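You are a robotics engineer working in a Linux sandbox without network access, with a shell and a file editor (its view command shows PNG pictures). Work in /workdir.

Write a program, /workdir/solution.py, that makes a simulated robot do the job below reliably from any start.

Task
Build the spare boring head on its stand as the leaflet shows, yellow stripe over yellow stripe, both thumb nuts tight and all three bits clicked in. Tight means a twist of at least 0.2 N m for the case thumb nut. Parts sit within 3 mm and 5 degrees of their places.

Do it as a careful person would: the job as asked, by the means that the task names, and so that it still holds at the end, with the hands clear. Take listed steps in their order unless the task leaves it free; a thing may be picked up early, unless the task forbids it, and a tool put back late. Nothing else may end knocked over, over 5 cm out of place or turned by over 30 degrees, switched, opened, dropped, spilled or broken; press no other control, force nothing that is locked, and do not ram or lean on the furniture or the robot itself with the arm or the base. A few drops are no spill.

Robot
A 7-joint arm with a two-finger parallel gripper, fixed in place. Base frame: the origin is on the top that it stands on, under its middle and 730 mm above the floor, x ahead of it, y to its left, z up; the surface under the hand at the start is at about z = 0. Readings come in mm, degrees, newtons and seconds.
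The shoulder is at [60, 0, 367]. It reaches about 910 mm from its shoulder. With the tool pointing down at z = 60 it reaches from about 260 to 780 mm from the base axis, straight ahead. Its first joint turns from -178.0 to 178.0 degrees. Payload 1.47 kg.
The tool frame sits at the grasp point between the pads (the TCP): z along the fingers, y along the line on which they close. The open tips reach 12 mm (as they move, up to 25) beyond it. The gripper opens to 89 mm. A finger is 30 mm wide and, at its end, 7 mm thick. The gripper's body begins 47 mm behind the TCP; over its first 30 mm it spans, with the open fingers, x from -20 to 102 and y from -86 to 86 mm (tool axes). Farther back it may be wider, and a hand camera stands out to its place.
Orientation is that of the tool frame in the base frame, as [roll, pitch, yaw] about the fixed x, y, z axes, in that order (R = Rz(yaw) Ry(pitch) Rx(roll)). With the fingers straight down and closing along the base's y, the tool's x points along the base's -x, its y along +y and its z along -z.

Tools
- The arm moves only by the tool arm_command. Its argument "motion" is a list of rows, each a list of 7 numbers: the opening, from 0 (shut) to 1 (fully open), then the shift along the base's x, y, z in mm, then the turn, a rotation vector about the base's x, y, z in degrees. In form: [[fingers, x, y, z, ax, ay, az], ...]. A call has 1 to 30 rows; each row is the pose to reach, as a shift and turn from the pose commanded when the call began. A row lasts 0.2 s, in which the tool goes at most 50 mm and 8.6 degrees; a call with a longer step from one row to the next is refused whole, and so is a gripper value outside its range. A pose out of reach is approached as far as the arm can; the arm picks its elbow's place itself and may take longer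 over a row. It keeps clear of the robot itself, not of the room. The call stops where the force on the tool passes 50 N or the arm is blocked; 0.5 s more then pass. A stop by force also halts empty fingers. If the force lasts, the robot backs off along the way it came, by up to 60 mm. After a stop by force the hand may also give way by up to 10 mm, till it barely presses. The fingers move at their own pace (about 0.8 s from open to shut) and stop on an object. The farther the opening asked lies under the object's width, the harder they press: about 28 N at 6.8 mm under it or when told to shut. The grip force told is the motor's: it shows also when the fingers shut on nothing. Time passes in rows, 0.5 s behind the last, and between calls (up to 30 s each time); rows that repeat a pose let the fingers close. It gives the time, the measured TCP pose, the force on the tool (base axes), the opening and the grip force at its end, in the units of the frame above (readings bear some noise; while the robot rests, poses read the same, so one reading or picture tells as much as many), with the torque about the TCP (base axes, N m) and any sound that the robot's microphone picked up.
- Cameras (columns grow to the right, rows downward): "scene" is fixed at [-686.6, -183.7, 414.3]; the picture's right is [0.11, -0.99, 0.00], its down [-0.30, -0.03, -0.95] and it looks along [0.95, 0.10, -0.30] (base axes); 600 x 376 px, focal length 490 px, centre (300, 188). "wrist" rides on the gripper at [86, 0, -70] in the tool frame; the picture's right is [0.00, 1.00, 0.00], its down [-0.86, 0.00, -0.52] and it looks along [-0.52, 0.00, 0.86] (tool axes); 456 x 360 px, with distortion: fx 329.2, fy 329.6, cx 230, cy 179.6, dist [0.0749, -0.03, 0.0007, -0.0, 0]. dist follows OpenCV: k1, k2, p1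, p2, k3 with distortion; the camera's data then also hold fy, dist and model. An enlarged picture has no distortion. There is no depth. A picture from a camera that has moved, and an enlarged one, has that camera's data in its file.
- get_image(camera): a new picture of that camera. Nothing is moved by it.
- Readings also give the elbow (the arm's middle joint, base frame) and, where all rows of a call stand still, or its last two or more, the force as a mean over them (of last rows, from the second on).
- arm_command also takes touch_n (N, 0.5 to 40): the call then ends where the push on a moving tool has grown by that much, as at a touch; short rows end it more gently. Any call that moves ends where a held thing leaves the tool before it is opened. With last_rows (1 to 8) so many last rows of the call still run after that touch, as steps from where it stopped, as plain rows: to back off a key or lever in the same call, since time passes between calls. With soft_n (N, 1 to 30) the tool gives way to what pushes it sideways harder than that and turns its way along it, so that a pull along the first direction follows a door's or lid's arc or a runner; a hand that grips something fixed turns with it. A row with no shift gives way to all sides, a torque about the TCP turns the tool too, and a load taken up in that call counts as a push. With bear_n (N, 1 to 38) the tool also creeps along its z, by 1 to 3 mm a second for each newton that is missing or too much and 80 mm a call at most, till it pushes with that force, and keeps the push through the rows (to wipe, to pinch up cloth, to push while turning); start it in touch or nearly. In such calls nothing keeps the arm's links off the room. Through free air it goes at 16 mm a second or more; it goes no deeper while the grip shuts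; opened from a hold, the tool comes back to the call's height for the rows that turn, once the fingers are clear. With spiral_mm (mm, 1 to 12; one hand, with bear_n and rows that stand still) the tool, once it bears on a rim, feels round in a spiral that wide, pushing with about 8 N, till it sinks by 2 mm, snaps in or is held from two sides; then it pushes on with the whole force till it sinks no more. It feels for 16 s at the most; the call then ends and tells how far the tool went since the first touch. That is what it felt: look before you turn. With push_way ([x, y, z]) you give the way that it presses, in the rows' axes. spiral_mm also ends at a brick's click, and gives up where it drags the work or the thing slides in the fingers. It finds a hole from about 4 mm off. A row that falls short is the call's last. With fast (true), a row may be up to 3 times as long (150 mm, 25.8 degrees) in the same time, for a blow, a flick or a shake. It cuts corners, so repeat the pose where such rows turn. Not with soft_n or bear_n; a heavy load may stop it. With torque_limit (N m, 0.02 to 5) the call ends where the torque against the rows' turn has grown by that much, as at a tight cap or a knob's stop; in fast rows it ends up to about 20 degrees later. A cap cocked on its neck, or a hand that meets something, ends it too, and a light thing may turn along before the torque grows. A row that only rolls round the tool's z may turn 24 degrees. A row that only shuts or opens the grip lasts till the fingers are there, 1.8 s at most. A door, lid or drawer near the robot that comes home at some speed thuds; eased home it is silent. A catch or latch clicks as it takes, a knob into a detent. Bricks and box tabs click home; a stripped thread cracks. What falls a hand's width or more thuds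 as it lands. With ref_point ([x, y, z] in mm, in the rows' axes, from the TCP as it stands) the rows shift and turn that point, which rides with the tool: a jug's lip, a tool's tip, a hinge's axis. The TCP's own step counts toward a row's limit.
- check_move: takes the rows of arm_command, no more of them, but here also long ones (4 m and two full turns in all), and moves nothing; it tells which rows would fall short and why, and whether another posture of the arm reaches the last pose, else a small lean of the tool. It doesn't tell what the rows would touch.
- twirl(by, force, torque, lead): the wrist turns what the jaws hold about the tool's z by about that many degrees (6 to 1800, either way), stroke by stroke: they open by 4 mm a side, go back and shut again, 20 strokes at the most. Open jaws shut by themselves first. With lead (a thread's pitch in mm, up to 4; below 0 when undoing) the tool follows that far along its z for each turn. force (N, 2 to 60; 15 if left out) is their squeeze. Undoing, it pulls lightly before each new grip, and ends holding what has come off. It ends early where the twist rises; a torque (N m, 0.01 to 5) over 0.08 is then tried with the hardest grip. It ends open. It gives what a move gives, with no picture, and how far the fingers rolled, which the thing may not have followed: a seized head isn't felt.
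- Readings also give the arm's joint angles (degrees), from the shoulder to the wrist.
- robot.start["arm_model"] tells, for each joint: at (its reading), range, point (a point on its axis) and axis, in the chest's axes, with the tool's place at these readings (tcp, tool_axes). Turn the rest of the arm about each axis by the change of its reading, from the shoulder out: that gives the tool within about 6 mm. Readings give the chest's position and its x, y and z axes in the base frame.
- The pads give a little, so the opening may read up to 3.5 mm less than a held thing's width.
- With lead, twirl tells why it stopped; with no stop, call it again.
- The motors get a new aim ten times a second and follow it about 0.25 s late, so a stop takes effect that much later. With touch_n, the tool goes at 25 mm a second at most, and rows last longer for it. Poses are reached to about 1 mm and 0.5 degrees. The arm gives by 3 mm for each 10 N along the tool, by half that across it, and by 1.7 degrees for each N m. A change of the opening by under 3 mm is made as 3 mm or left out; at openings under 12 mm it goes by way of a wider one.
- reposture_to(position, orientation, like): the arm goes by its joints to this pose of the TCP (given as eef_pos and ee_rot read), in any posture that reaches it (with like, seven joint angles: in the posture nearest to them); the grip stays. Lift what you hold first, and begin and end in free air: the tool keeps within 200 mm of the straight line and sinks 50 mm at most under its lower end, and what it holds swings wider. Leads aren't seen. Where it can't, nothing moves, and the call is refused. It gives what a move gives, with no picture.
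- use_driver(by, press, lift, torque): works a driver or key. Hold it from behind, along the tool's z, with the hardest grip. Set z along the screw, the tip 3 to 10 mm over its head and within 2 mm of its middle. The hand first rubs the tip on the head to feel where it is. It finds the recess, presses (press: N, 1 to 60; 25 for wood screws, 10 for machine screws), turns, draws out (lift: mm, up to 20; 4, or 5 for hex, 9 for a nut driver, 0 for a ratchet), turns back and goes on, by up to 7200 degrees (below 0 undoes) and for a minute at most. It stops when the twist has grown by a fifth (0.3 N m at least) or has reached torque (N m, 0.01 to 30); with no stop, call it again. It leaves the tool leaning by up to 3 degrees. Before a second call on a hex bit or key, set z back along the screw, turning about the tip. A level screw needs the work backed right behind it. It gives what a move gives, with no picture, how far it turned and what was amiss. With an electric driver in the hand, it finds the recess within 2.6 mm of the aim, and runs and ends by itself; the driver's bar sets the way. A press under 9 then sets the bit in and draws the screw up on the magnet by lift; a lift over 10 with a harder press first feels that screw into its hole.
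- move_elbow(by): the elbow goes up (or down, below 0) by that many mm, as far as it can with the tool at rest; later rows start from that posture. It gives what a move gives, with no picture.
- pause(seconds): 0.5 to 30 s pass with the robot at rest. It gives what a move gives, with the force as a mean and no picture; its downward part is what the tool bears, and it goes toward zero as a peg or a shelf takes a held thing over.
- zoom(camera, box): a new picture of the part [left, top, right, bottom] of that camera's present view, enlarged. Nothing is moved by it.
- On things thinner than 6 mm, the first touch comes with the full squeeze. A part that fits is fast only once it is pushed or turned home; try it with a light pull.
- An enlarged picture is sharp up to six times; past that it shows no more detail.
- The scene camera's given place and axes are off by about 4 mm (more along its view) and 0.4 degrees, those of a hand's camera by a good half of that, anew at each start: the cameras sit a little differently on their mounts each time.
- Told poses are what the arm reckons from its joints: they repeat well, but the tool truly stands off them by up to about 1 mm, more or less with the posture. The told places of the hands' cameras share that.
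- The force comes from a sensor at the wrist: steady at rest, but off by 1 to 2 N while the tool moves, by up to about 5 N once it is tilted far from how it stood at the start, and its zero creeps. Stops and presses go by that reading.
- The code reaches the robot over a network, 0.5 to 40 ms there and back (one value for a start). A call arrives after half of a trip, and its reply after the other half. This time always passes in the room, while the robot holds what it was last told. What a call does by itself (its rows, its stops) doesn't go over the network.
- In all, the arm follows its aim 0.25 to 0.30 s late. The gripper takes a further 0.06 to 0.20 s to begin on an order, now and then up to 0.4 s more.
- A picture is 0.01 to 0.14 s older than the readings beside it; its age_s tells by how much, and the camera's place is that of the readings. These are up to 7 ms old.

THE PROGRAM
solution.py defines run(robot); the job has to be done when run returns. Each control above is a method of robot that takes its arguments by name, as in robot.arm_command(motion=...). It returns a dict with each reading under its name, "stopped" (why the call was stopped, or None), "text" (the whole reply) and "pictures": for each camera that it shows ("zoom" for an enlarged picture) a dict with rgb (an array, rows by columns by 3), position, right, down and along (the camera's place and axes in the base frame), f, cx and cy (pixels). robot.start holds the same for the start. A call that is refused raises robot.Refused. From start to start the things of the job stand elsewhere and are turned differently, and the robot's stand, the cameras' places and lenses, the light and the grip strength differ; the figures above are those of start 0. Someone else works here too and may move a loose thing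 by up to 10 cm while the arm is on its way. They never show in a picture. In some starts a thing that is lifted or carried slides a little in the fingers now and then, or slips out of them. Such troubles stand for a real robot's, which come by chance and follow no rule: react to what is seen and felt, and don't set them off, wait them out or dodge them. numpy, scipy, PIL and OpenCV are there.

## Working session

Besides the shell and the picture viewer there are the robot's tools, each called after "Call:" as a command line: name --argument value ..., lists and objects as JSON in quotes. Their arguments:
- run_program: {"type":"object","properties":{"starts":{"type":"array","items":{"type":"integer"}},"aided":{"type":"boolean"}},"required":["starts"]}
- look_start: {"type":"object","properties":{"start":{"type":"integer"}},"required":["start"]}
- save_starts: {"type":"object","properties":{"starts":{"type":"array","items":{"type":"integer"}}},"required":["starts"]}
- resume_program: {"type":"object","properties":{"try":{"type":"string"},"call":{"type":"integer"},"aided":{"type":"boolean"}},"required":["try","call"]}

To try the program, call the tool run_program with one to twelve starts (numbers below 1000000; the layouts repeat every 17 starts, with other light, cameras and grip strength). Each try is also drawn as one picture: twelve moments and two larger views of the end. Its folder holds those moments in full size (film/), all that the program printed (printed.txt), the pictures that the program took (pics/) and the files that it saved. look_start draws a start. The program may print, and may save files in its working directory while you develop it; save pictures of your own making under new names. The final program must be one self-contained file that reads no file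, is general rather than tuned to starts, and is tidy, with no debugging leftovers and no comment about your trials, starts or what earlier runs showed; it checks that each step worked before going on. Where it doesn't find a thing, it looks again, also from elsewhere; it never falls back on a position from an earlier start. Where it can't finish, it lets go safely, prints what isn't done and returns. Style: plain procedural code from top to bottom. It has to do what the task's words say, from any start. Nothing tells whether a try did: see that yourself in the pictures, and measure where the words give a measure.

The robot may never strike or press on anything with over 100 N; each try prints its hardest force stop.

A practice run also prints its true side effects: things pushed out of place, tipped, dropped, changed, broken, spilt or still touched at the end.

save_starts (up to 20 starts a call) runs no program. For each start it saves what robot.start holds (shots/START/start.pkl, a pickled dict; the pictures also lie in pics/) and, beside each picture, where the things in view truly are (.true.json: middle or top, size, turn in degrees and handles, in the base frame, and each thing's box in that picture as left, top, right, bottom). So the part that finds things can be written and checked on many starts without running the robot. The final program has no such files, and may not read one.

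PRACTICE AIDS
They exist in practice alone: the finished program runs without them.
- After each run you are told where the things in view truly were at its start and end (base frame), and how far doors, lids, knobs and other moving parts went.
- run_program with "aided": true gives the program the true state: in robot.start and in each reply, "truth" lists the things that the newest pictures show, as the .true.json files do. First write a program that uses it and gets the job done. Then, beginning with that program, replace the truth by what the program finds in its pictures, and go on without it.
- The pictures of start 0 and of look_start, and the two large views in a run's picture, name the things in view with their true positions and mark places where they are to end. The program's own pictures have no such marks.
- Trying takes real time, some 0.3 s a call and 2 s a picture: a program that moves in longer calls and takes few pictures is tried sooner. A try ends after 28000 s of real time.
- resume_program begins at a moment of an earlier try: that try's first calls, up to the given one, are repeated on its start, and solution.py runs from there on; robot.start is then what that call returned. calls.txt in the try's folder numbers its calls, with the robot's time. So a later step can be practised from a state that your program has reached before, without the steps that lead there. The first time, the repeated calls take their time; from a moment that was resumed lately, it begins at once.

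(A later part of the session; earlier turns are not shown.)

```bash
cd /workdir && cat src/k_run.py dev/w.py dev/build.py src/g_grasp.py
```

```text
# ---------------------------------------------------------------- the whole job

def begin(robot):
    W.clear()
    W.update({"robot": robot, "now": robot.start, "heard": "", "free force": np.zeros(3), "shut": False, "held": None,
              "full width": robot.start["grip_width"], "mount error": np.zeros(6), "things": [], "walls": [],
              "balked": []})
    W["aim"] = measured_pose()
    learn_arm(robot.start)


def learn_room():
    """Finds the stand, the leaflet and the walls. Tells whether the hand may now move about."""
    azimuth = np.clip(bearing_of(measured_pose()[0] - COLUMN), -50, 50)
    views = []
    for _ in range(3):
        views += look_round(azimuth)
        W["stand"] = find_stand(views) if views else None
        leaflet = W["stand"] and find_leaflet(views)
        if leaflet:
            W["things"] = [W["stand"], leaflet]
            find_walls(views)
            find_slabs(views)
            return True
        azimuth -= np.copysign(20, azimuth)
    return False


def find_slabs(views):
    for kind in ("spindle holder", "bit holder", "case"):
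        known = [item for item in W["things"] if item["kind"] == kind]
        slab = None if known and "seat" in known[0] else find_slab(kind, views)
        if slab:
            forget(*known)
            W["things"].append(slab)


def calibrate():
    """Looks at the stand from right above it, at two heights and with the hand turned four ways. That gives the
    camera's place on the hand, and the stand's place as the arm reckons it there."""
    stand, views = W["stand"], []
    azimuth = bearing_of(stand["pos"] - COLUMN)
    for height, rolls in ((270.0, (-135, -45, 45, 135)), (165.0, (135, 45, -45, -135))):
        views += [wide_view() for roll in rolls 
                  if travel(at(stand, 0, 0, height), pointing_down(azimuth + roll), at(stand, 0, 0, 100))]
    if len(views) > 2:
        stand.update(settle(stand, views, True))
    return len(views) > 2 and stand["match"] > 0.5


def learn_bench():
    cells = bench_cells()
    views = survey(cells)
    W["things"][1] = find_leaflet(views) or W["things"][1]
    find_walls(views)
    find_slabs(views)
    take_stock(views, bench_cells())


def next_plan(seat):
    """The best next move of a loose part of the seat's kind. Failing that, a part that is in the way is moved off;
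    failing that too, the fingers may brush past things."""
    parts = sorted(loose(seat["kind"]), key=lambda item: (item.get("troubles", 0), -round(item["rot"][2, 2], 1)))
    for least in (1.2, 0.0, -1.5):
        for item in parts:
            plan = plan_next_move(item, seat, least)
            if plan:
                return plan
        near = [other for other in loose_parts() if 0 < np.linalg.norm(middle(other) - middle(parts[0])) < 70]
        for other in sorted(near, key=lambda other: np.linalg.norm(middle(other) - middle(parts[0]))):
            standing = other["rot"][2, 2] > 0.99 and other["kind"] != "drill"
            plan = plan_move(other, bench_goals(other, 0.0 if standing else SHAPES[other["kind"]]["lies"]), LEANS, least)
            if plan:
                return plan
    return None


def finish(seat, goal):
    """Brings the part that the hand holds over its seat home and makes sure of it. Tells whether it is done."""
    kind, done, W["heard"] = seat["kind"], True, ""
    if kind != "nut" and not work_down(goal):
        return False
    if kind == "nut":
        done = screw_down(seat)
    elif kind in ("drill", "cup bit"):
        done = click_in(seat)
    else:
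        relax()
        let_go(HOLDS[kind][0] + 5.5)
    W["things"].append(seat)
    height = height_in_seat(seat) if kind in ("nut", "drill", "cup bit") else drive_home(seat)
    if done and height is not None and height < 2.4:
        return True
    forget(seat)
    if height is not None:
        W["things"].append(dict(thing(kind, seat["pos"] + height * UP, seat["rot"]), sure=True, sunk=True))
    return False


def fill(seat):
    """Fetches a part for a seat and fits it. Tells whether that worked."""
    kind = seat["kind"]
    if kind == "nut":
        allow_for_turning(seat)
    for _ in range(12):
        plan = (loose(kind) or look_for(kind)) and next_plan(seat)
        if not plan:
            return False
        if not take(plan):
            continue
        if carry(plan):
            if "seat" not in plan["goal"]:
                set_down(plan)
            elif finish(seat, plan["goal"]):
                return True
        if W["held"]:
            look_for(plan["item"]["kind"], put_aside())
    return False


# The leaflet's steps: the part, its places on the stand, the height of its lower end when it is home and when it
# first meets its seat, and how far above that end the fingertips have to stay.
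STEPS = [("pin", DOWELS, 44.0, BLOCK_TOP, 13.0), ("bush", BORES, 47.0, BLOCK_TOP, 10.0),
         ("drive spindle", BORES[:1], 42.0, 65.0, 0.0), ("side spindle", BORES[1:], 51.0, 65.0, 0.0),
         ("bearing", BORES, 76.0, 110.0, 0.0), ("case", [(0.0, 0.0)], BLOCK_TOP, STUD_TOP, 0.0),
         ("nut", STUDS, CASE_TOP, STUD_TOP, 0.0), ("drill", BORES[1:], 91.0, 110.0, 21.0),
         ("cup bit", BORES[:1], 91.0, 110.0, 21.0)]


def all_seats():
    return [dict(thing(kind, at(W["stand"], x, y, z), W["stand"]["rot"]), seat=True, travel=mouth - z, drop=0.0, tips=tips)
            for kind, places, z, mouth, tips in STEPS for x, y in places]


def withdraw():
    if W["held"]:
        put_aside()
    p, rot = measured_pose()
    if p[2] < 260.0:
        travel(np.r_[p[:2], 280.0], pointing_down(bearing_of(rot[:, 0]))) or back_off(60.0)


def run(robot):
    begin(robot)
    if not (learn_room() and calibrate()):
        print("Not done: the stand and its leaflet were not found, so nothing was built.")
        return
    learn_bench()
    seats = all_seats()
    while seats and fill(seats[0]):
        seats.pop(0)
    withdraw()
    print("Not done: " + ", ".join(seat["kind"] for seat in seats) if seats else "The boring head is built.")
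import pickle, time, copy
RESUME = None
np.set_printoptions(suppress=True, precision=1, linewidth=200)
D = dict(calls=0, truth=[], t0=time.time(), stand=None, n=0)
LOG = open('log.txt', 'a')
NAMES = {'bronze bush': 'bush', 'needle bearing': 'bearing', 'dowel pin': 'pin', 'gear case': 'case', 'case thumb nut': 'nut', 'dowel drill': 'drill', 'hinge cup bit': 'cup bit'}
def log(*a): print(f"[{D['calls']} {W['now']['time_s']:.0f}s]", *a, file=LOG, flush=True)
class Proxy:
    def __init__(s, r): s.r = r; s.start = r.start; s.Refused = r.Refused
    def __getattr__(s, n):
        def f(**k):
            D['calls'] += 1
            try: r = getattr(s.r, n)(**k)
            except s.Refused as e: log('   REFUSED', n, str(e)[:150]); raise
            if n == 'zoom' and r.get('truth'):
                D['truth'] = r['truth']
                for t in r['truth']:
                    if 'stand' in t['name']: D['stand'] = t
            if n != 'zoom':
                ex = [l[:170] for l in r['text'].split('\n') if not l.startswith(('chest', 'elbow', 'joint', 'time_s', 'eef', 'ee_rot', 'ft_force', 'moment', 'grip_', 'stops so', 'mean f', 'truth'))]
                ex = ['touch' if 'as much as was asked' in l else l for l in ex]
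                log('     .', n[:3], {a: b for a, b in k.items() if a in ('touch_n', 'bear_n', 'torque_limit', 'spiral_mm')} or '', r['eef_pos'], 'F', (np.array(r['ft_force']) - W['free force']), 'Mz', r['moment'][2], 'w', r['grip_width'],
                    *(['q', np.round(r['joint angles']).astype(int), 'dq', round(np.abs(np.array(k['like']) - r['joint angles']).max())] if n[:3] == 'rep' else []), *ex)
            return r
        return f
def true_near(item):
    T = [t for t in D['truth'] if NAMES.get(t['name'], t['name']) == item['kind']]
    c = middle(item) - (20 * item['rot'][:, 2] if item['kind'] == 'case' else 0)
    if not T: return ''
    t = min(T, key=lambda t: np.linalg.norm(t['centre'] - c))
    return f"true-est {np.array(t['centre']) - c} tilt {t.get('tilt')} vs {angle_between(item['rot'][:, 2], UP):.1f}" + (f" yaw {wrap(t['yaw'] + 180 - bearing_of(item['rot'][:, 0])):.2f}" if item['kind'] == 'case' else '')
def snap(name, items, view):
    im = view['rgb'].copy()
    for it, col in zip(items, ((0, 255, 0), (255, 0, 255))):
        for u in project(view, visible_edges(it, view, max(0.7, 3 * pixel_size(view, middle(it))))[0]):
            im[int(np.clip(round(u[1]), 0, im.shape[0] - 1)), int(np.clip(round(u[0]), 0, im.shape[1] - 1))] = col
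    cv2.imwrite(f"v{D['calls']:04d}_{name}.jpg", im[..., ::-1])
def wrapf(name, after=None, before=None):
    f = globals()[name]
    def g(*a, **k):
        if before: before(*a, **k)
        r = f(*a, **k)
        if after: after(r, *a, **k)
        return r
    globals()[name] = g
def save(tag):
    def clean(v): return {k: x for k, x in v.items()}
    pickle.dump(({k: v for k, v in W.items() if k not in ('robot', 'now', 'last')}, D), open(f"state_{D['calls']}.pkl", 'wb')); log('STATE', tag, f"real {time.time() - D['t0']:.0f}")
def b_fill(seat): save(f"{D['n']} {seat['kind']}")
def a_fill(r, seat): D['n'] += bool(r); log('FILLED' if r else 'FAILED', seat['kind'])
wrapf('fill', a_fill, b_fill)
wrapf('next_plan', lambda p, s: log(' plan', p and (p['item']['kind'], middle(p['item']), round(angle_between(p['item']['rot'][:, 2], UP)), p['grip'], 'seat' in p['goal'], round(p['cost'], 1))))
wrapf('look_again', lambda r, it: log('  look', r and (round(r['match'], 2), middle(r) - middle(it), true_near(r))))
def a_hold(r):
    part, seen, views = W['last']; log('  hold', r, round(seen['match'], 2), 'fit-nom', seen['pos'] - part['pos'], round(angle_between(seen['rot'][:, 2], part['rot'][:, 2]), 1), 'NOM', true_near(part), 'FIT', true_near(seen)); snap('hold', [seen, part], views[0])
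    pickle.dump((part, views[0], W['mount error'], measured_pose(), D['truth']), open(f"hold_{D['calls']}.pkl", 'wb'))
wrapf('check_hold', a_hold)
def a_height(r, seat):
    item, seen, views = W['last']; log('  height', r and round(r, 1), round(seen['match'], 2), 'SEAT', true_near(item)); snap('height', [seen], views[0])
wrapf('height_in_seat', a_height)
for n in ('take', 'carry', 'work_down', 'press', 'grip_in_seat', 'click_in', 'screw_down', 'look_for', 'put_aside', 'inspect', 'calibrate'):
    wrapf(n, lambda r, *a, n=n, **k: log('  ' + n, r))
wrapf('wobble', lambda r, *a: log('    wobbled to', round(in_hand()['pos'][2], 1)))
wrapf('travel', lambda r, *a: r or log('  travel FAILED', a[0]))
wrapf('learn_bench', lambda r: log('BENCH', W['mount error'], 'stand', W['stand']['pos'], round(bearing_of(W['stand']['rot'][:, 0]), 2), round(W['stand']['match'], 2), D['stand'] and (D['stand']['centre'], D['stand']['yaw']), len(loose_parts()), [(t['kind'][:3], round(t['match'], 2)) for t in loose_parts() if t['match'] < .6]))
STOP = 99
_run = run
def run(robot):
    if RESUME is None and STOP == 99:
        W['now'] = robot.start; W['free force'] = np.zeros(3); _run(Proxy(robot)); log('END'); return
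    begin(Proxy(robot))
    if RESUME:
        w, d = pickle.load(open(RESUME, 'rb')); W.update(w); D.update(d, t0=time.time())
    else:
        learn_room(); calibrate(); learn_bench()
    seats = all_seats()[D['n']:STOP]
    while seats and fill(seats[0]): seats.pop(0)
    save('end'); print('left', len(seats))
import sys,glob
src=''.join(open(f).read() for f in sorted(glob.glob('/workdir/src/*.py')))
for extra in sys.argv[1:]:
    if extra.endswith('.py'): src+='\n'+open(extra).read()
    elif extra.endswith('.pkl'): src=src.replace('RESUME = None','RESUME = %r'%('/workdir/'+extra))
    else: src=src.replace('STOP = 99','STOP = '+extra)
open('/workdir/solution.py','w').write(src)


# ---------------------------------------------------------------- choosing how to hold a thing
# A grip is (lean, height, side, depth): the fingers lean by that much against the thing's axis and take it at a
# height on it, which then lies side mm off the pads' middle and depth mm behind their tips.
# HOLDS gives each thing's width, the stretch of that width, and the heights and depths of its straight grips.

HOLDS = {"pin": (8.0, (1.5, 26.5), [(23, 6)]),
         "bush": (19.0, (9.0, 17.6), [(15.5, 4.5)]),
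         "drive spindle": (15.0, (34.0, 67.0), [(57, 10), (62, 6)]),
         "side spindle": (15.0, (25.0, 58.0), [(48, 10), (53, 6)]),
         "bearing": (21.0, (0.5, 11.5), [(8.0, 4.5)]),
         "case": (48.0, (22.0, 40.0), [(32, 12)]),
         "nut": (26.0, (5.0, 18.0), [(12, 6), (15, 4.5)]),
         "drill": (10.0, (12.0, 32.0), [(30, 5)]),
         "cup bit": (35.0, (45.0, 54.0), [(49.5, 6)])}
SPINS = np.arange(0.0, 360.0, 7.5)
LEANS = [0, 180] + [sign * lean for lean in range(10, 176, 5) for sign in (1, -1)]
HOVER = 70.0


def tool_poses(item, grip, spins):
    """Where the tool stands when it holds a thing with a grip, for each spin about the thing's axis. The case can only
    be taken at 0 or 180 degrees; what a spin differs from these is a roll about its length."""
    lean, height, side, depth = grip
    rolls = wrap(2 * np.asarray(spins)) / 2 * (item["kind"] == "case")
    rot = item["rot"] @ turn(np.outer(rolls, [1, 0, 0])) @ turn(np.outer(spins - rolls, UP)) @ pointing_down(0.0, lean)
    return along(item, height) - rot @ [side, 0.0, fingertip(HOLDS[item["kind"]][0]) - depth], rot


@functools.lru_cache(maxsize=None)
def grips_for(kind, lean):
    """The grips of a kind of thing at a lean, and what each costs: the less of it the pads cover, the more."""
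    width, (low, high), straight = HOLDS[kind]
    if lean == 0:
        rows = [(rank + abs(side) / 5, 0, height, side, depth) for rank, (height, depth) in enumerate(straight)
                for side in (0, 4, -4, 8, -8, 11.5, -11.5)]
        return np.array(rows, float)[:, 1:], np.array(rows)[:, 0]
    side, depth = (part.ravel() for part in np.meshgrid(np.arange(-26.0, 26.1, 1.0), np.arange(-10.0, 12.1, 0.75)))
    cosine, sine, _ = heading(lean)
    line = np.linspace(low - high, high - low, 60) / 2
    x, back = side[:, None] + line * sine, depth[:, None] + line * cosine
    inside = np.clip(np.minimum(15 - np.abs(x), back) / 3.0, 0, 1)
    covered = inside.mean(axis=1) * (high - low)
    keep = (covered > 2.2) & (inside.max(axis=1) > 0.6)
    if "spindle" in kind:
        gear = np.array([(across, (low - high) / 2 - down) for across in np.linspace(-12.6, 12.6, 7) for down in (0, 11)])
        gear = gear @ [[cosine, -sine], [sine, cosine]]
        keep &= np.maximum(np.abs(side[:, None] + gear[:, 0]) - 15, -depth[:, None] - gear[:, 1]).min(axis=1) > 2.0
    grips = np.c_[np.full(len(side), lean), np.full(len(side), (low + high) / 2), side, depth]
    return grips[keep], (2.5 + abs(lean) / 14 + 16 / np.maximum(covered, 0.1) + np.abs(side) / 12)[keep]


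def spins_of(item):
    if item["kind"] == "case":
        return np.add.outer([0.0, 180.0], [0.0] if "travel" in item else np.arange(-18.0, 19.0, 6.0)).ravel()
    return np.array(item.get("spins", SPINS))


def upright_enough(rot):
    return (rot[:, 2, 2] < -0.42) & (np.abs(rot[:, 2, 1]) < 0.55)


def tip_heights(item, grips):
    """How high above the thing's lowest point the fingertips can stay with each of these grips of one lean."""
    rot = tool_poses(item, grips[0], spins_of(item))[1]
    x, y, z = rot[upright_enough(rot), 2].T
    tips = np.outer(grips[:, 3], z) - np.outer(grips[:, 2], x) - 15 * np.abs(x) - (HOLDS[item["kind"]][0] / 2 + 10) * np.abs(y)
    heights, radii = SHAPES[item["kind"]]["outside"].T if item["kind"] in SHAPES else (0.0, 0.0)
    axis = item["rot"][:, 2]
    lowest = np.min(heights * axis[2] - radii * np.hypot(*axis[:2]))
    return tips.max(axis=1, initial=-np.inf) + grips[:, 1] * axis[2] - lowest


def rate_poses(p, rot, widths, solids, ways, least):
    """What each pose of the tool costs; infinite where the hand or the arm has no room, there or at the end of one
    of the ways (steps in the base frame) that lead off from it. A top that the fingers come down on may be nearer
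    to them than a side."""
    costs = np.full(len(p), np.inf)
    rows = np.flatnonzero(upright_enough(rot))
    ways = [np.broadcast_to(way, p.shape) for way in ways]
    if len(rows):
        room = tool_gap(p[rows], rot[rows], hand_balls(max(widths)), solids, 15.0)
        rows, room = rows[room > 0], room[room > 0]
    fingers, gaps = np.vstack([finger_points(width) for width in widths]), np.full(len(rows), 8.0)
    for step in [0 * p] + [length * unit(way) for way in ways for length in (6.0, 16.0, 35.0)]:
        if len(rows):
            gaps = np.minimum(gaps, tool_gap((p + step)[rows] + 1.5 * UP, rot[rows], fingers, solids[:-1], 8.0))
            keep = (gaps > least) & ((p[rows, 2:] + rot[rows, 2] @ fingers[:, :3].T).min(axis=1) > 0.3)
            rows, room, gaps = rows[keep], room[keep], gaps[keep]
    if len(rows):
        q, good = postures(p[rows], rot[rows], solids)
        room = np.minimum(room, arm_gap(q, solids, 15.0))
        for way in ways:
            beyond, fine = inverse(p[rows] + way[rows], rot[rows], q, None)
            good &= fine & (body_gap(beyond, solids, max(widths)) > 0)
        strain = np.maximum(np.abs(q[:, 6]) - 120, 0) / 40 + np.abs(q[:, 4]) / 90 + np.abs(q[:, 6]) / 400
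        tight = 9 / (gaps + 1.2 - least) + 6 / (np.maximum(room, 0) + 2)
        costs[rows] = np.where(good & (room > 0), tight + strain + 15 * np.abs(rot[rows, 2, 1]), np.inf)
    return costs


def rate_taking(item, grip, solids, least):
    """The least cost of taking a thing with a grip, with the spin and the opening for it."""
    spins, width = spins_of(item), HOLDS[item["kind"]][0]
    p, rot = tool_poses(item, grip, spins)
    for spare in (10.0, 5.0):
        costs = rate_poses(p, rot, [width, width + spare], solids, [-HOVER * rot[:, :, 2], 50 * UP], least)
        if np.isfinite(costs.min()):
            break
    return costs.min() + 2 * (spare < 10), spins[costs.argmin()], width + spare


def rate_placing(goal, grip, solids):
    """The least cost of setting a thing at a goal with a grip, with the spin for it."""
    spins, width = spins_of(goal), HOLDS[goal["kind"]][0]
    p, rot = tool_poses(goal, grip, spins)
    costs = rate_poses(p, rot, [width, width + 5.0], solids, [-45 * rot[:, :, 2], (goal["travel"] + 30) * UP], 1.2)
    return costs.min(), spins[costs.argmin()]


def choices(item, goals, leans):
    """Promising grips with their goals, cheapest first. A goal's "drop" is how far above it the thing may be let go."""
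    found = []
    for lean in leans:
        grips, costs = grips_for(item["kind"], lean)
        if not len(grips):
            continue
        free = (tip_heights(item, grips) > 0.6) | item.get("sunk", False)
        for goal in goals:
            drops = np.maximum(goal.get("tips", 0.8) - tip_heights(goal, grips), 0)
            total = np.where(free & (drops <= goal["drop"]), costs + 5 * drops / max(goal["drop"], 1), np.inf)
            total[(grips[:, 2] != 0) & ("spins" in goal)] = np.inf
            for _ in range(14):
                k = total.argmin()
                if np.isfinite(total[k]):
                    found.append((total[k], grips[k], dict(goal, pos=goal["pos"] + drops[k] * UP)))
                total[np.linalg.norm((grips - grips[k]) * [0, 1, 1, 0.6], axis=1) < 3.0] = np.inf
    return sorted(found, key=lambda choice: choice[0])


def plan_move(item, goals, leans, least):
    """The best way to take a thing and set it at one of the goals, or None."""
    solids, best, takings = obstacles(item), None, {}
    for cost, grip, goal in choices(item, goals, leans):
        if best and cost + 3.2 > best["cost"]:
            break
        if grip.tobytes() not in takings:
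            takings[grip.tobytes()] = rate_taking(item, grip, solids, least)
        taking, take, opening = takings[grip.tobytes()]
        if cost + taking + 1.5 < (best["cost"] if best else np.inf):
            placing, put = rate_placing(goal, grip, solids)
            if cost + taking + placing < (best["cost"] if best else np.inf):
                best = dict(cost=cost + taking + placing, item=item, grip=grip, take=take, opening=opening, goal=goal, put=put)
    return best


def free_spots(item, count=3):
    """Places on the bench with much room round them, in easy reach."""
    spots = np.array([COLUMN + r * heading(a) for r in range(300, 600, 35) for a in range(-100, 101, 5)])
    solids = obstacles(item)[:-1]
    room = np.min([gap_to(solid, spots + height * UP) for solid in solids for height in (10, 120)], axis=0)
    merit = np.minimum(room, 150) - 0.15 * np.abs(np.linalg.norm(spots - COLUMN, axis=1) - 430)
    merit -= 0.02 * np.linalg.norm(spots - W["stand"]["pos"], axis=1) + 1000 * ~on_bench(spots, 90.0)
    chosen = []
    for _ in range(count):
        chosen.append(spots[merit.argmax()])
        merit[np.linalg.norm(spots - chosen[-1], axis=1) < 80] -= 1000
    return chosen


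def bench_goals(item, tilt):
    """Poses on free parts of the bench in which a thing could be set down with its axis at a tilt."""
    kind, spots = item["kind"], free_spots(item)
    if kind == "case":
        return [dict(thing(kind, spot, about_z(bearing_of(spot - COLUMN))), travel=0.0, drop=0.0) for spot in spots]
    drop = 12.0 if tilt % 180 else 5.0 if kind in ("bush", "nut", "bearing") else 0.0
    return [dict(resting(kind, tilt, bearing_of(spot - COLUMN) + yaw, spot), travel=0.0, drop=drop)
            for yaw in ((180, 135, -135, 90, -90) if tilt % 180 else (0,)) for spot in spots]


def plan_forward(item, seat, least):
    """Into its seat if that can be done, be it only a little way; else upright onto the bench for a better grip."""
    kind = item["kind"]
    plan = plan_move(item, [seat], [0] if kind in ("bearing", "nut", "bush") else LEANS, least)
    if not plan and kind == "pin":
        started = dict(seat, pos=seat["pos"] + (seat["travel"] - 4.5) * UP, travel=4.5, tips=-2.0)
        plan = plan_move(item, [started], LEANS, least)
    if not plan and kind not in ("drill", "cup bit"):
        plan = plan_move(item, bench_goals(item, 0.0), LEANS, least)
    return plan


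def plan_next_move(item, seat, least):
    """Forward if that can be done; else onto its side where it can go on from, or upside down into the open."""
    plan = plan_forward(item, seat, least)
    if not plan and item["kind"] in SHAPES:
        goals = (goal for goal in bench_goals(item, SHAPES[item["kind"]]["lies"]) if plan_forward(goal, seat, 1.2))
        plan = plan_move(item, list(itertools.islice(goals, 3)), LEANS, least)
    if not plan and item["rot"][2, 2] < -0.99:
        plan = plan_move(item, bench_goals(item, 180.0), LEANS, least)
    return plan
```

```bash
cd /workdir && cat src/d_vision.py src/h_survey.py
```

```text
# ---------------------------------------------------------------- pictures

LENS_PLACE = np.array([85.6, 0.0, -70.6])
LENS_AXES = np.array([[0.0, 1.0, 0.0], [-0.856, 0.0, -0.517], [-0.517, 0.0, 0.856]])


def fingertip(width):
    """How far the fingertips reach beyond the TCP at an opening."""
    return np.sqrt(55.0 ** 2 - (width / 2 - 9.0) ** 2) - 30.0


def camera_of(view):
    """Place and axes (right, down, along) of a view's camera, with the mount's error taken out."""
    error = W["mount error"]
    if view.get("error") is not error:
        view["error"], view["camera"] = error, (view["place"] + error[:3] @ view["axes"], turn(error[3:]) @ view["axes"])
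    return view["camera"]


def project(view, points):
    place, axes = camera_of(view)
    local = (points - place) @ axes.T
    return local[..., :2] / np.maximum(local[..., 2:], 1.0) * view["f"] + view["centre"]


def on_level(view, pixels, height):
    """The points at a height that these pixels show."""
    place, axes = camera_of(view)
    rays = np.concatenate([(pixels - view["centre"]) / view["f"], np.ones_like(pixels[..., :1])], -1) @ axes
    return place + rays * ((height - place[2]) / np.minimum(rays[..., 2], -0.02))[..., None]


def sample(image, pixels, smooth=True):
    if not pixels.size:
        return np.zeros(pixels.shape[:-1] + image.shape[2:], image.dtype)
    grid = np.asarray(pixels, np.float32).reshape(-1, pixels.shape[-2], 2)
    values = cv2.remap(image, grid, None, cv2.INTER_LINEAR if smooth else cv2.INTER_NEAREST)
    return values.reshape(pixels.shape[:-1] + image.shape[2:])


def shows(view, points):
    """Which points lie in a view's picture and not behind a finger."""
    return sample(view["open"], project(view, np.atleast_2d(points)), False) > 0


def make_view(rgb, picture, f, centre, width):
    axes = Rotation.from_matrix([picture["right"], picture["down"], picture["along"]]).as_matrix()
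    view = dict(rgb=rgb, place=np.array(picture["position"], float), axes=axes, f=f, centre=np.array(centre) - 0.5)
    free = np.zeros(rgb.shape[:2], np.uint8)
    free[2:-2, 2:-2] = 1
    tip, half = fingertip(width), width / 2
    for side in (-1, 1):
        corners = [(x, side * y, z) for x in (-16, 16)
                   for y, z in ((half + 1.2, tip + 1), (half + 9, tip + 1), (half + 1.2, tip - 66), (half + 40, tip - 66))]
        local = (np.array(corners) - LENS_PLACE - W["mount error"][:3] @ LENS_AXES) @ LENS_AXES.T
        pixels = local[:, :2] / local[:, 2:] * f + view["centre"]
        cv2.fillConvexPoly(free, cv2.convexHull(pixels.round().astype(np.int32)), 0)
    view["open"] = free
    return view


def join_tiles(pictures, width):
    """One sharp view out of enlarged pictures of the same moment."""
    f, centre, size = 658.0, np.array([448.0, 350.0]), (890, 704)
    grid = np.stack(np.meshgrid(np.arange(size[0]), np.arange(size[1])), -1) + 0.5 - centre
    total, weight = np.zeros((size[1], size[0], 3), np.float32), np.zeros((size[1], size[0]), np.float32)
    for tile in pictures:
        pixels = (grid * tile["f"] / f + [tile["cx"] - 0.5, tile["cy"] - 0.5]).astype(np.float32)
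        margin = np.minimum(pixels, np.array(tile["rgb"].shape[1::-1]) - 1 - pixels).min(-1).clip(0, 30)
        total += margin[..., None] * cv2.remap(tile["rgb"], pixels, None, cv2.INTER_CUBIC)
        weight += margin
    view = make_view((total / np.maximum(weight, 1e-6)[..., None]).round().astype(np.uint8), pictures[0], f, centre, width)
    view["open"] &= cv2.erode((weight > 0).astype(np.uint8), np.ones((5, 5)))
    return view


def wide_view():
    boxes = [[x, y, x + 238, y + 188] for x in (0, 218) for y in (0, 172)]
    tiles = [W["robot"].zoom(camera="wrist", box=part)["pictures"]["zoom"] for part in boxes]
    return join_tiles(tiles, W["now"]["grip_width"])


def close_view(point, radius):
    """An enlarged view of all that lies within radius of a point."""
    p, rot = measured_pose()
    local = LENS_AXES @ (rot.T @ (point - p) - LENS_PLACE)
    centre = local[:2] / max(local[2], 1.0) * 335.0 + [230.0, 180.0]
    half = np.clip(335.0 * radius / max(local[2], 1.0), 30.0, 170.0) * np.array([456.0 / 360.0, 1.0])
    centre = np.clip(centre, half, [456.0, 360.0] - half)
    tile = W["robot"].zoom(camera="wrist", box=np.r_[centre - half, centre + half].round().tolist())["pictures"]["zoom"]
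    return make_view(tile["rgb"], tile, tile["f"], [tile["cx"], tile["cy"]], W["now"]["grip_width"])


def coarser(view, point):
    """The view with pixels about 0.6 mm wide at a point, unless they are wider already."""
    scale = pixel_size(view, point) / 0.6
    if scale > 0.6:
        return view
    if "coarse" not in view:
        rgb, free = (cv2.resize(view[key], None, fx=scale, fy=scale, interpolation=cv2.INTER_AREA) for key in ("rgb", "open"))
        view["coarse"] = dict(rgb=rgb, open=free, place=view["place"], axes=view["axes"], f=view["f"] * scale,
                              centre=(view["centre"] + 0.5) * scale - 0.5)
    return view["coarse"]


def tints(rgb):
    """Brightness, redness and yellowness on a log scale, the last two against the bench's colour."""
    r, g, b = np.moveaxis(np.log(np.asarray(rgb, np.float32) + 6.0), -1, 0)
    return (r + g + b) / 3, r - g - W["bench tint"][0], g - b - W["bench tint"][1]


# ---------------------------------------------------------------- fitting models to edges

def softened(view):
    if "soft" not in view:
        view["soft"] = cv2.GaussianBlur(view["rgb"].astype(np.float32), (0, 0), 0.8)
    return view["soft"]


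def find_edges(view, points, tangents, reach):
    """Looks across each model edge for the picture's edge: how far off it is (px), how strong, and the normals."""
    pixels = project(view, points)
    way = unit(project(view, points + 0.1 * tangents) - pixels)
    normals = way[:, ::-1] * [-1, 1]
    steps = np.arange(-np.ceil(2 * reach) - 3, np.ceil(2 * reach) + 4) * 0.5
    across = pixels[:, None] + steps[:, None] * normals[:, None]
    profile = sum(sample(softened(view), across + shift * way[:, None]) for shift in (-1.0, 0.0, 1.0)) / 3
    slope = np.linalg.norm(profile[:, 2:] - profile[:, :-2], axis=-1) / (np.linalg.norm(profile[:, 1:-1], axis=-1) + 60)
    peaks = (slope[:, 1:-1] >= slope[:, :-2]) & (slope[:, 1:-1] > slope[:, 2:])
    merit = peaks * slope[:, 1:-1] / (slope[:, 1:-1] + 0.03) * np.exp(-0.7 * (steps[2:-2] / reach) ** 2)
    rows, best = np.arange(len(points)), merit.argmax(axis=1) + 1
    before, peak, after = (slope[rows, best + k] for k in (-1, 0, 1))
    offset = steps[best + 1] + 0.25 * (after - before) / np.maximum(2 * peak - before - after, 1e-9)
    strength = np.where(merit.max(axis=1) > 0, peak ** 2 / (peak ** 2 + 0.015 ** 2), 0.0)
    return np.clip(offset, -2 * reach, 2 * reach), strength, normals


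def visible_edges(item, view, spacing, coarse=False):
    eye = camera_of(view)[0]
    points, tangents = edges_of(item, eye, spacing, coarse)
    keep = shows(view, points) & ~hidden_by(item.get("behind", []), points, eye)
    return points[keep], tangents[keep]


def pixel_size(view, point):
    return np.linalg.norm(point - view["place"]) / view["f"]


def fit(item, views, slack, reach, basis=np.eye(3), mount_slack=None):
    """Moves a thing onto its edges in the views. slack: how far it may be off, as three shifts and three
    turns about the basis axes; reach: how far to look at first, in mm. With mount_slack the camera's
    mount is fitted too."""
    item = dict(item)
    slack = np.r_[slack, np.zeros(6) if mount_slack is None else mount_slack]
    gone = np.r_[np.zeros(6), W["mount error"]]
    free = slack > 0
    for share in (1.0, 1.0, 0.6, 0.35, 0.2, 0.1, 0.05):
        centre = middle(item)
        rows, misses, weights, scales = [], [], [], []
        for view in views:
            size = pixel_size(view, centre)
            points, tangents = visible_edges(item, view, max(0.7, 2 * size))
            if len(points) < 6:
                continue
            span = max(1.5, 0.3 / size, share * reach / size)
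            offset, strength, normals = find_edges(view, points, tangents, span)
            place, axes = camera_of(view)
            local = (points - place) @ axes.T
            pull = np.c_[normals, -(normals * local[:, :2]).sum(1) / local[:, 2]] * view["f"] / local[:, 2:]
            world = pull @ axes
            rows.append(np.hstack([world @ basis, np.radians(np.cross(points - centre, world)) @ basis,
                                   -pull, np.radians(np.cross(local, pull))]))
            misses.append(offset)
            weights.append(strength / (1.0 + (0.15 / size) ** 2))
            scales.append(np.full(len(points), span / 2.5))
        if not rows:
            break
        rows, misses, weights, scales = (np.concatenate(part) for part in (rows, misses, weights, scales))
        step = np.zeros(12)
        for _ in range(5):
            weight = 0.25 * weights / (1 + ((misses - rows @ step) / scales) ** 2) ** 1.5
            a, stiffness = rows[:, free], 1 / slack[free] ** 2
            step[free] = np.linalg.solve(a.T @ (a * weight[:, None]) + np.diag(stiffness),
                                         a.T @ (weight * misses) - stiffness * gone[free])
        spin = turn(basis @ step[3:6])
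        item["pos"], item["rot"] = centre + basis @ step[:3] + spin @ (item["pos"] - centre), spin @ item["rot"]
        gone += step
        W["mount error"] = gone[6:].copy()
    item["match"] = match(item, views)
    return item


def match(item, views):
    """The share of a thing's edges that the views show where they should be."""
    found = total = 0.0
    for view in views:
        size = pixel_size(view, middle(item))
        points, tangents = visible_edges(item, view, max(0.7, 2 * size))
        if len(points):
            span = max(1.3, 0.45 / size)
            offset, strength, _ = find_edges(view, points, tangents, span)
            found += np.sum(strength * np.exp(-(offset / span) ** 2))
            total += len(points)
    return found / max(total, 25.0)


def edge_maps(view):
    """How clearly each pixel shows an edge that runs in each of eight directions, in percent above the clutter."""
    if "edges" not in view:
        soft = softened(view)
        level = 8 * (np.linalg.norm(soft, axis=-1, keepdims=True) + 60)
        gx, gy = cv2.Sobel(soft, -1, 1, 0) / level, cv2.Sobel(soft, -1, 0, 1) / level
        xx, xy, yy = (gx * gx).sum(-1), (gx * gy).sum(-1), (gy * gy).sum(-1)
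        maps = []
        for c, s, _ in (heading(22.5 * k).tolist() for k in range(8)):
            energy = np.maximum(3 * (xx * s * s - 2 * xy * c * s + yy * c * c) - 2 * (xx + yy), 0)
            clear = energy / (energy + 0.014 ** 2)
            maps.append((100 * (clear - 0.6 * cv2.blur(clear, (17, 17))) * view["open"]).astype(np.int8))
        view["edges"] = np.array(maps)
    return view["edges"]


@functools.lru_cache(maxsize=None)
def level_grid(radius, step):
    line = np.arange(-(radius // step), radius // step + 1) * step
    return np.stack(np.meshgrid(line, line, [0.0]), -1).reshape(-1, 3)


@functools.lru_cache(maxsize=None)
def sketch(kind, slant):
    return edges_of(thing(kind, [0, 0, 0], np.eye(3)), turn([0.0, slant, 0.0]) @ [0.0, 0.0, 450.0], 1.5, True)


def search(item, views, radius):
    """Slides a thing over its top, up to radius each way, to where the views show most of its edges."""
    shifts = level_grid(radius, 1.5)
    centre, total, count = middle(item), np.zeros(len(shifts)), 0
    for view in (coarser(view, centre) for view in views):
        eye = camera_of(view)[0]
        if item["kind"] in SHAPES:
            local = unit((eye - item["pos"]) @ item["rot"])
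            rot = item["rot"] @ about_z(bearing_of(local))
            points, tangents = sketch(item["kind"], 3 * round(np.degrees(np.arccos(local[2])) / 3))
            points, tangents = item["pos"] + points @ rot.T, tangents @ rot.T
        else:
            points, tangents = edges_of(item, eye, 1.5)
        pixels = project(view, points)
        keep = (sample(view["open"], pixels, False) > 0) & ~hidden_by(item.get("behind", []), points, eye)
        ways = np.round(bearing_of(project(view, points + tangents) - pixels) / 22.5).astype(int) % 8
        maps, stride = edge_maps(view), [1, view["open"].shape[1]]
        moves = (project(view, centre + shifts) - project(view, centre)).round().astype(int) @ stride
        index = (ways * maps[0].size + pixels.round().astype(int) @ stride)[keep]
        total += maps.take(index[:, None] + moves, mode="clip").sum(axis=0)
        count += 0.8 * keep.sum() + 0.2 * len(keep)
    return dict(item, pos=item["pos"] + shifts[total.argmax()], match=total.max() / max(count, 1) / 100)


# ---------------------------------------------------------------- looking over the bench

def look_round(azimuth):
    """Turns the hand once round, high up and close to the column, and gives what it saw."""
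    radius = 240 if arm_gap(tucked(azimuth, 240, 0)[None], ROBOT_BODY)[0] > 10 else 290
    rolls = np.linspace(-168, 168, 9) * (1 if joints()[6] < 0 else -1)
    return [wide_view() for roll in rolls if swing(tucked(azimuth, radius, roll))]


def bench_cells(centre=COLUMN, radius=880.0):
    """Points all over the bench, within a radius of a centre, where a part could lie."""
    cells = level_grid(radius, 22.0) + [centre[0], centre[1], 14.0]
    cells = cells[on_bench(cells, 5.0) & (np.linalg.norm((cells - centre)[:, :2], axis=1) < radius)]
    for item in W["things"]:
        if item["kind"] in SLABS:
            for solid in solids_of(item)[:3]:
                cells[gap_to(solid, cells) < 0, 2] = solid["centre"][2] + solid["half"][2] + 10
    return cells


def viewpoints(cells, wanted):
    """Poses of the tool from which each cell is seen a wanted number of times, from different sides."""
    grid = [(a, r, roll, tilt) for a in range(-165, 166, 15) for r in (250, 340, 430, 520, 610)
            for roll in (0, 60, -60, 115, -115, 160, -160) for tilt in (0, 22)]
    p = np.array([COLUMN + r * heading(a) + 325 * UP for a, r, _, _ in grid])
    rot = np.array([pointing_down(a + roll, tilt) for a, _, roll, tilt in grid])
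    near = np.linalg.norm(p[:, None, :2] - cells[::5, :2], axis=-1).min(axis=1) < 330
    p, rot = p[near], rot[near]
    q, good = inverse(p, rot, first_guess(p, rot, 0))
    solids = obstacles()
    good[good] = body_gap(q[good], solids, W["full width"]) > 25
    p, rot = p[good], rot[good]
    rays = cells - (p + rot @ LENS_PLACE)[:, None]
    local = rays @ rot @ LENS_AXES.T
    x, y = (local[..., k] / np.maximum(local[..., 2], 1.0) for k in (0, 1))
    seen = (np.abs(x) < 0.61) & (np.abs(y) < 0.47) & ((y < 0.12) | (np.abs(x) < 0.33))
    blocking = [solid for solid in solids if solid["half"].max() > 20 and solid is not BENCH_TOP]
    for k in range(len(p)):
        seen[k, seen[k]] = ~hidden_by(blocking, cells[seen[k]], p[k] + rot[k] @ LENS_PLACE)
    worth = seen * np.clip((720 - np.linalg.norm(rays, axis=-1)) / 220, 0, 1)
    rays, need, chosen = unit(rays), np.full(len(cells), float(wanted)), []
    while len(chosen) < 16:
        gains = np.minimum(worth, need) @ need
        best = gains.argmax()
        if gains[best] < 5:
            break
        chosen.append(best)
        need = np.maximum(need - worth[best], 0)
        worth[seen[best] & (np.sum(rays * rays[best], axis=-1) > np.cos(np.radians(14)))] = 0
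    chosen.sort(key=lambda k: bearing_of(p[k] - COLUMN), reverse=bool(joints()[0] > 0))
    return [(p[k], rot[k]) for k in chosen]


def survey(cells, wanted=2.5):
    set_fingers(W["full width"])
    return [wide_view() for p, rot in viewpoints(cells, wanted) if travel(p, rot)]


def close_looks(spot, radius):
    """Two enlarged views of a spot, from close by and from different sides."""
    rot = np.array([pointing_down(yaw, tilt) for tilt in (0, 22, -15) for yaw in range(0, 360, 15)] * 2)
    distance, rays = np.repeat([230.0, 330.0], len(rot) // 2), rot @ LENS_AXES[2]
    eyes = spot - distance[:, None] * rays
    p = eyes - rot @ LENS_PLACE
    q, good = postures(p, rot, obstacles())
    good[good] = body_gap(q[good], obstacles(), W["full width"]) > 20
    others = [solid for solid in obstacles()[:-1] if 14 < gap_to(solid, spot) < 250]
    around = spot + level_grid(10.0, 10.0)
    costs = np.array([6 * hidden_by(others, around, eye).mean() if fine else np.inf for eye, fine in zip(eyes, good)])
    costs += distance / 70 + np.abs(q[:, 4]) / 60
    views = []
    set_fingers(W["full width"])
    for _ in range(5):
        best = np.argmin(costs + np.abs(q - joints()).max(axis=1) / 150)
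        if len(views) == 2 or np.isinf(costs[best]):
            break
        if travel(p[best], rot[best]):
            views.append(close_view(spot, radius))
            costs += np.maximum(45 - angle_between(rays, rays[best]), 0) / 7
        costs[best] = np.inf
    return views
```

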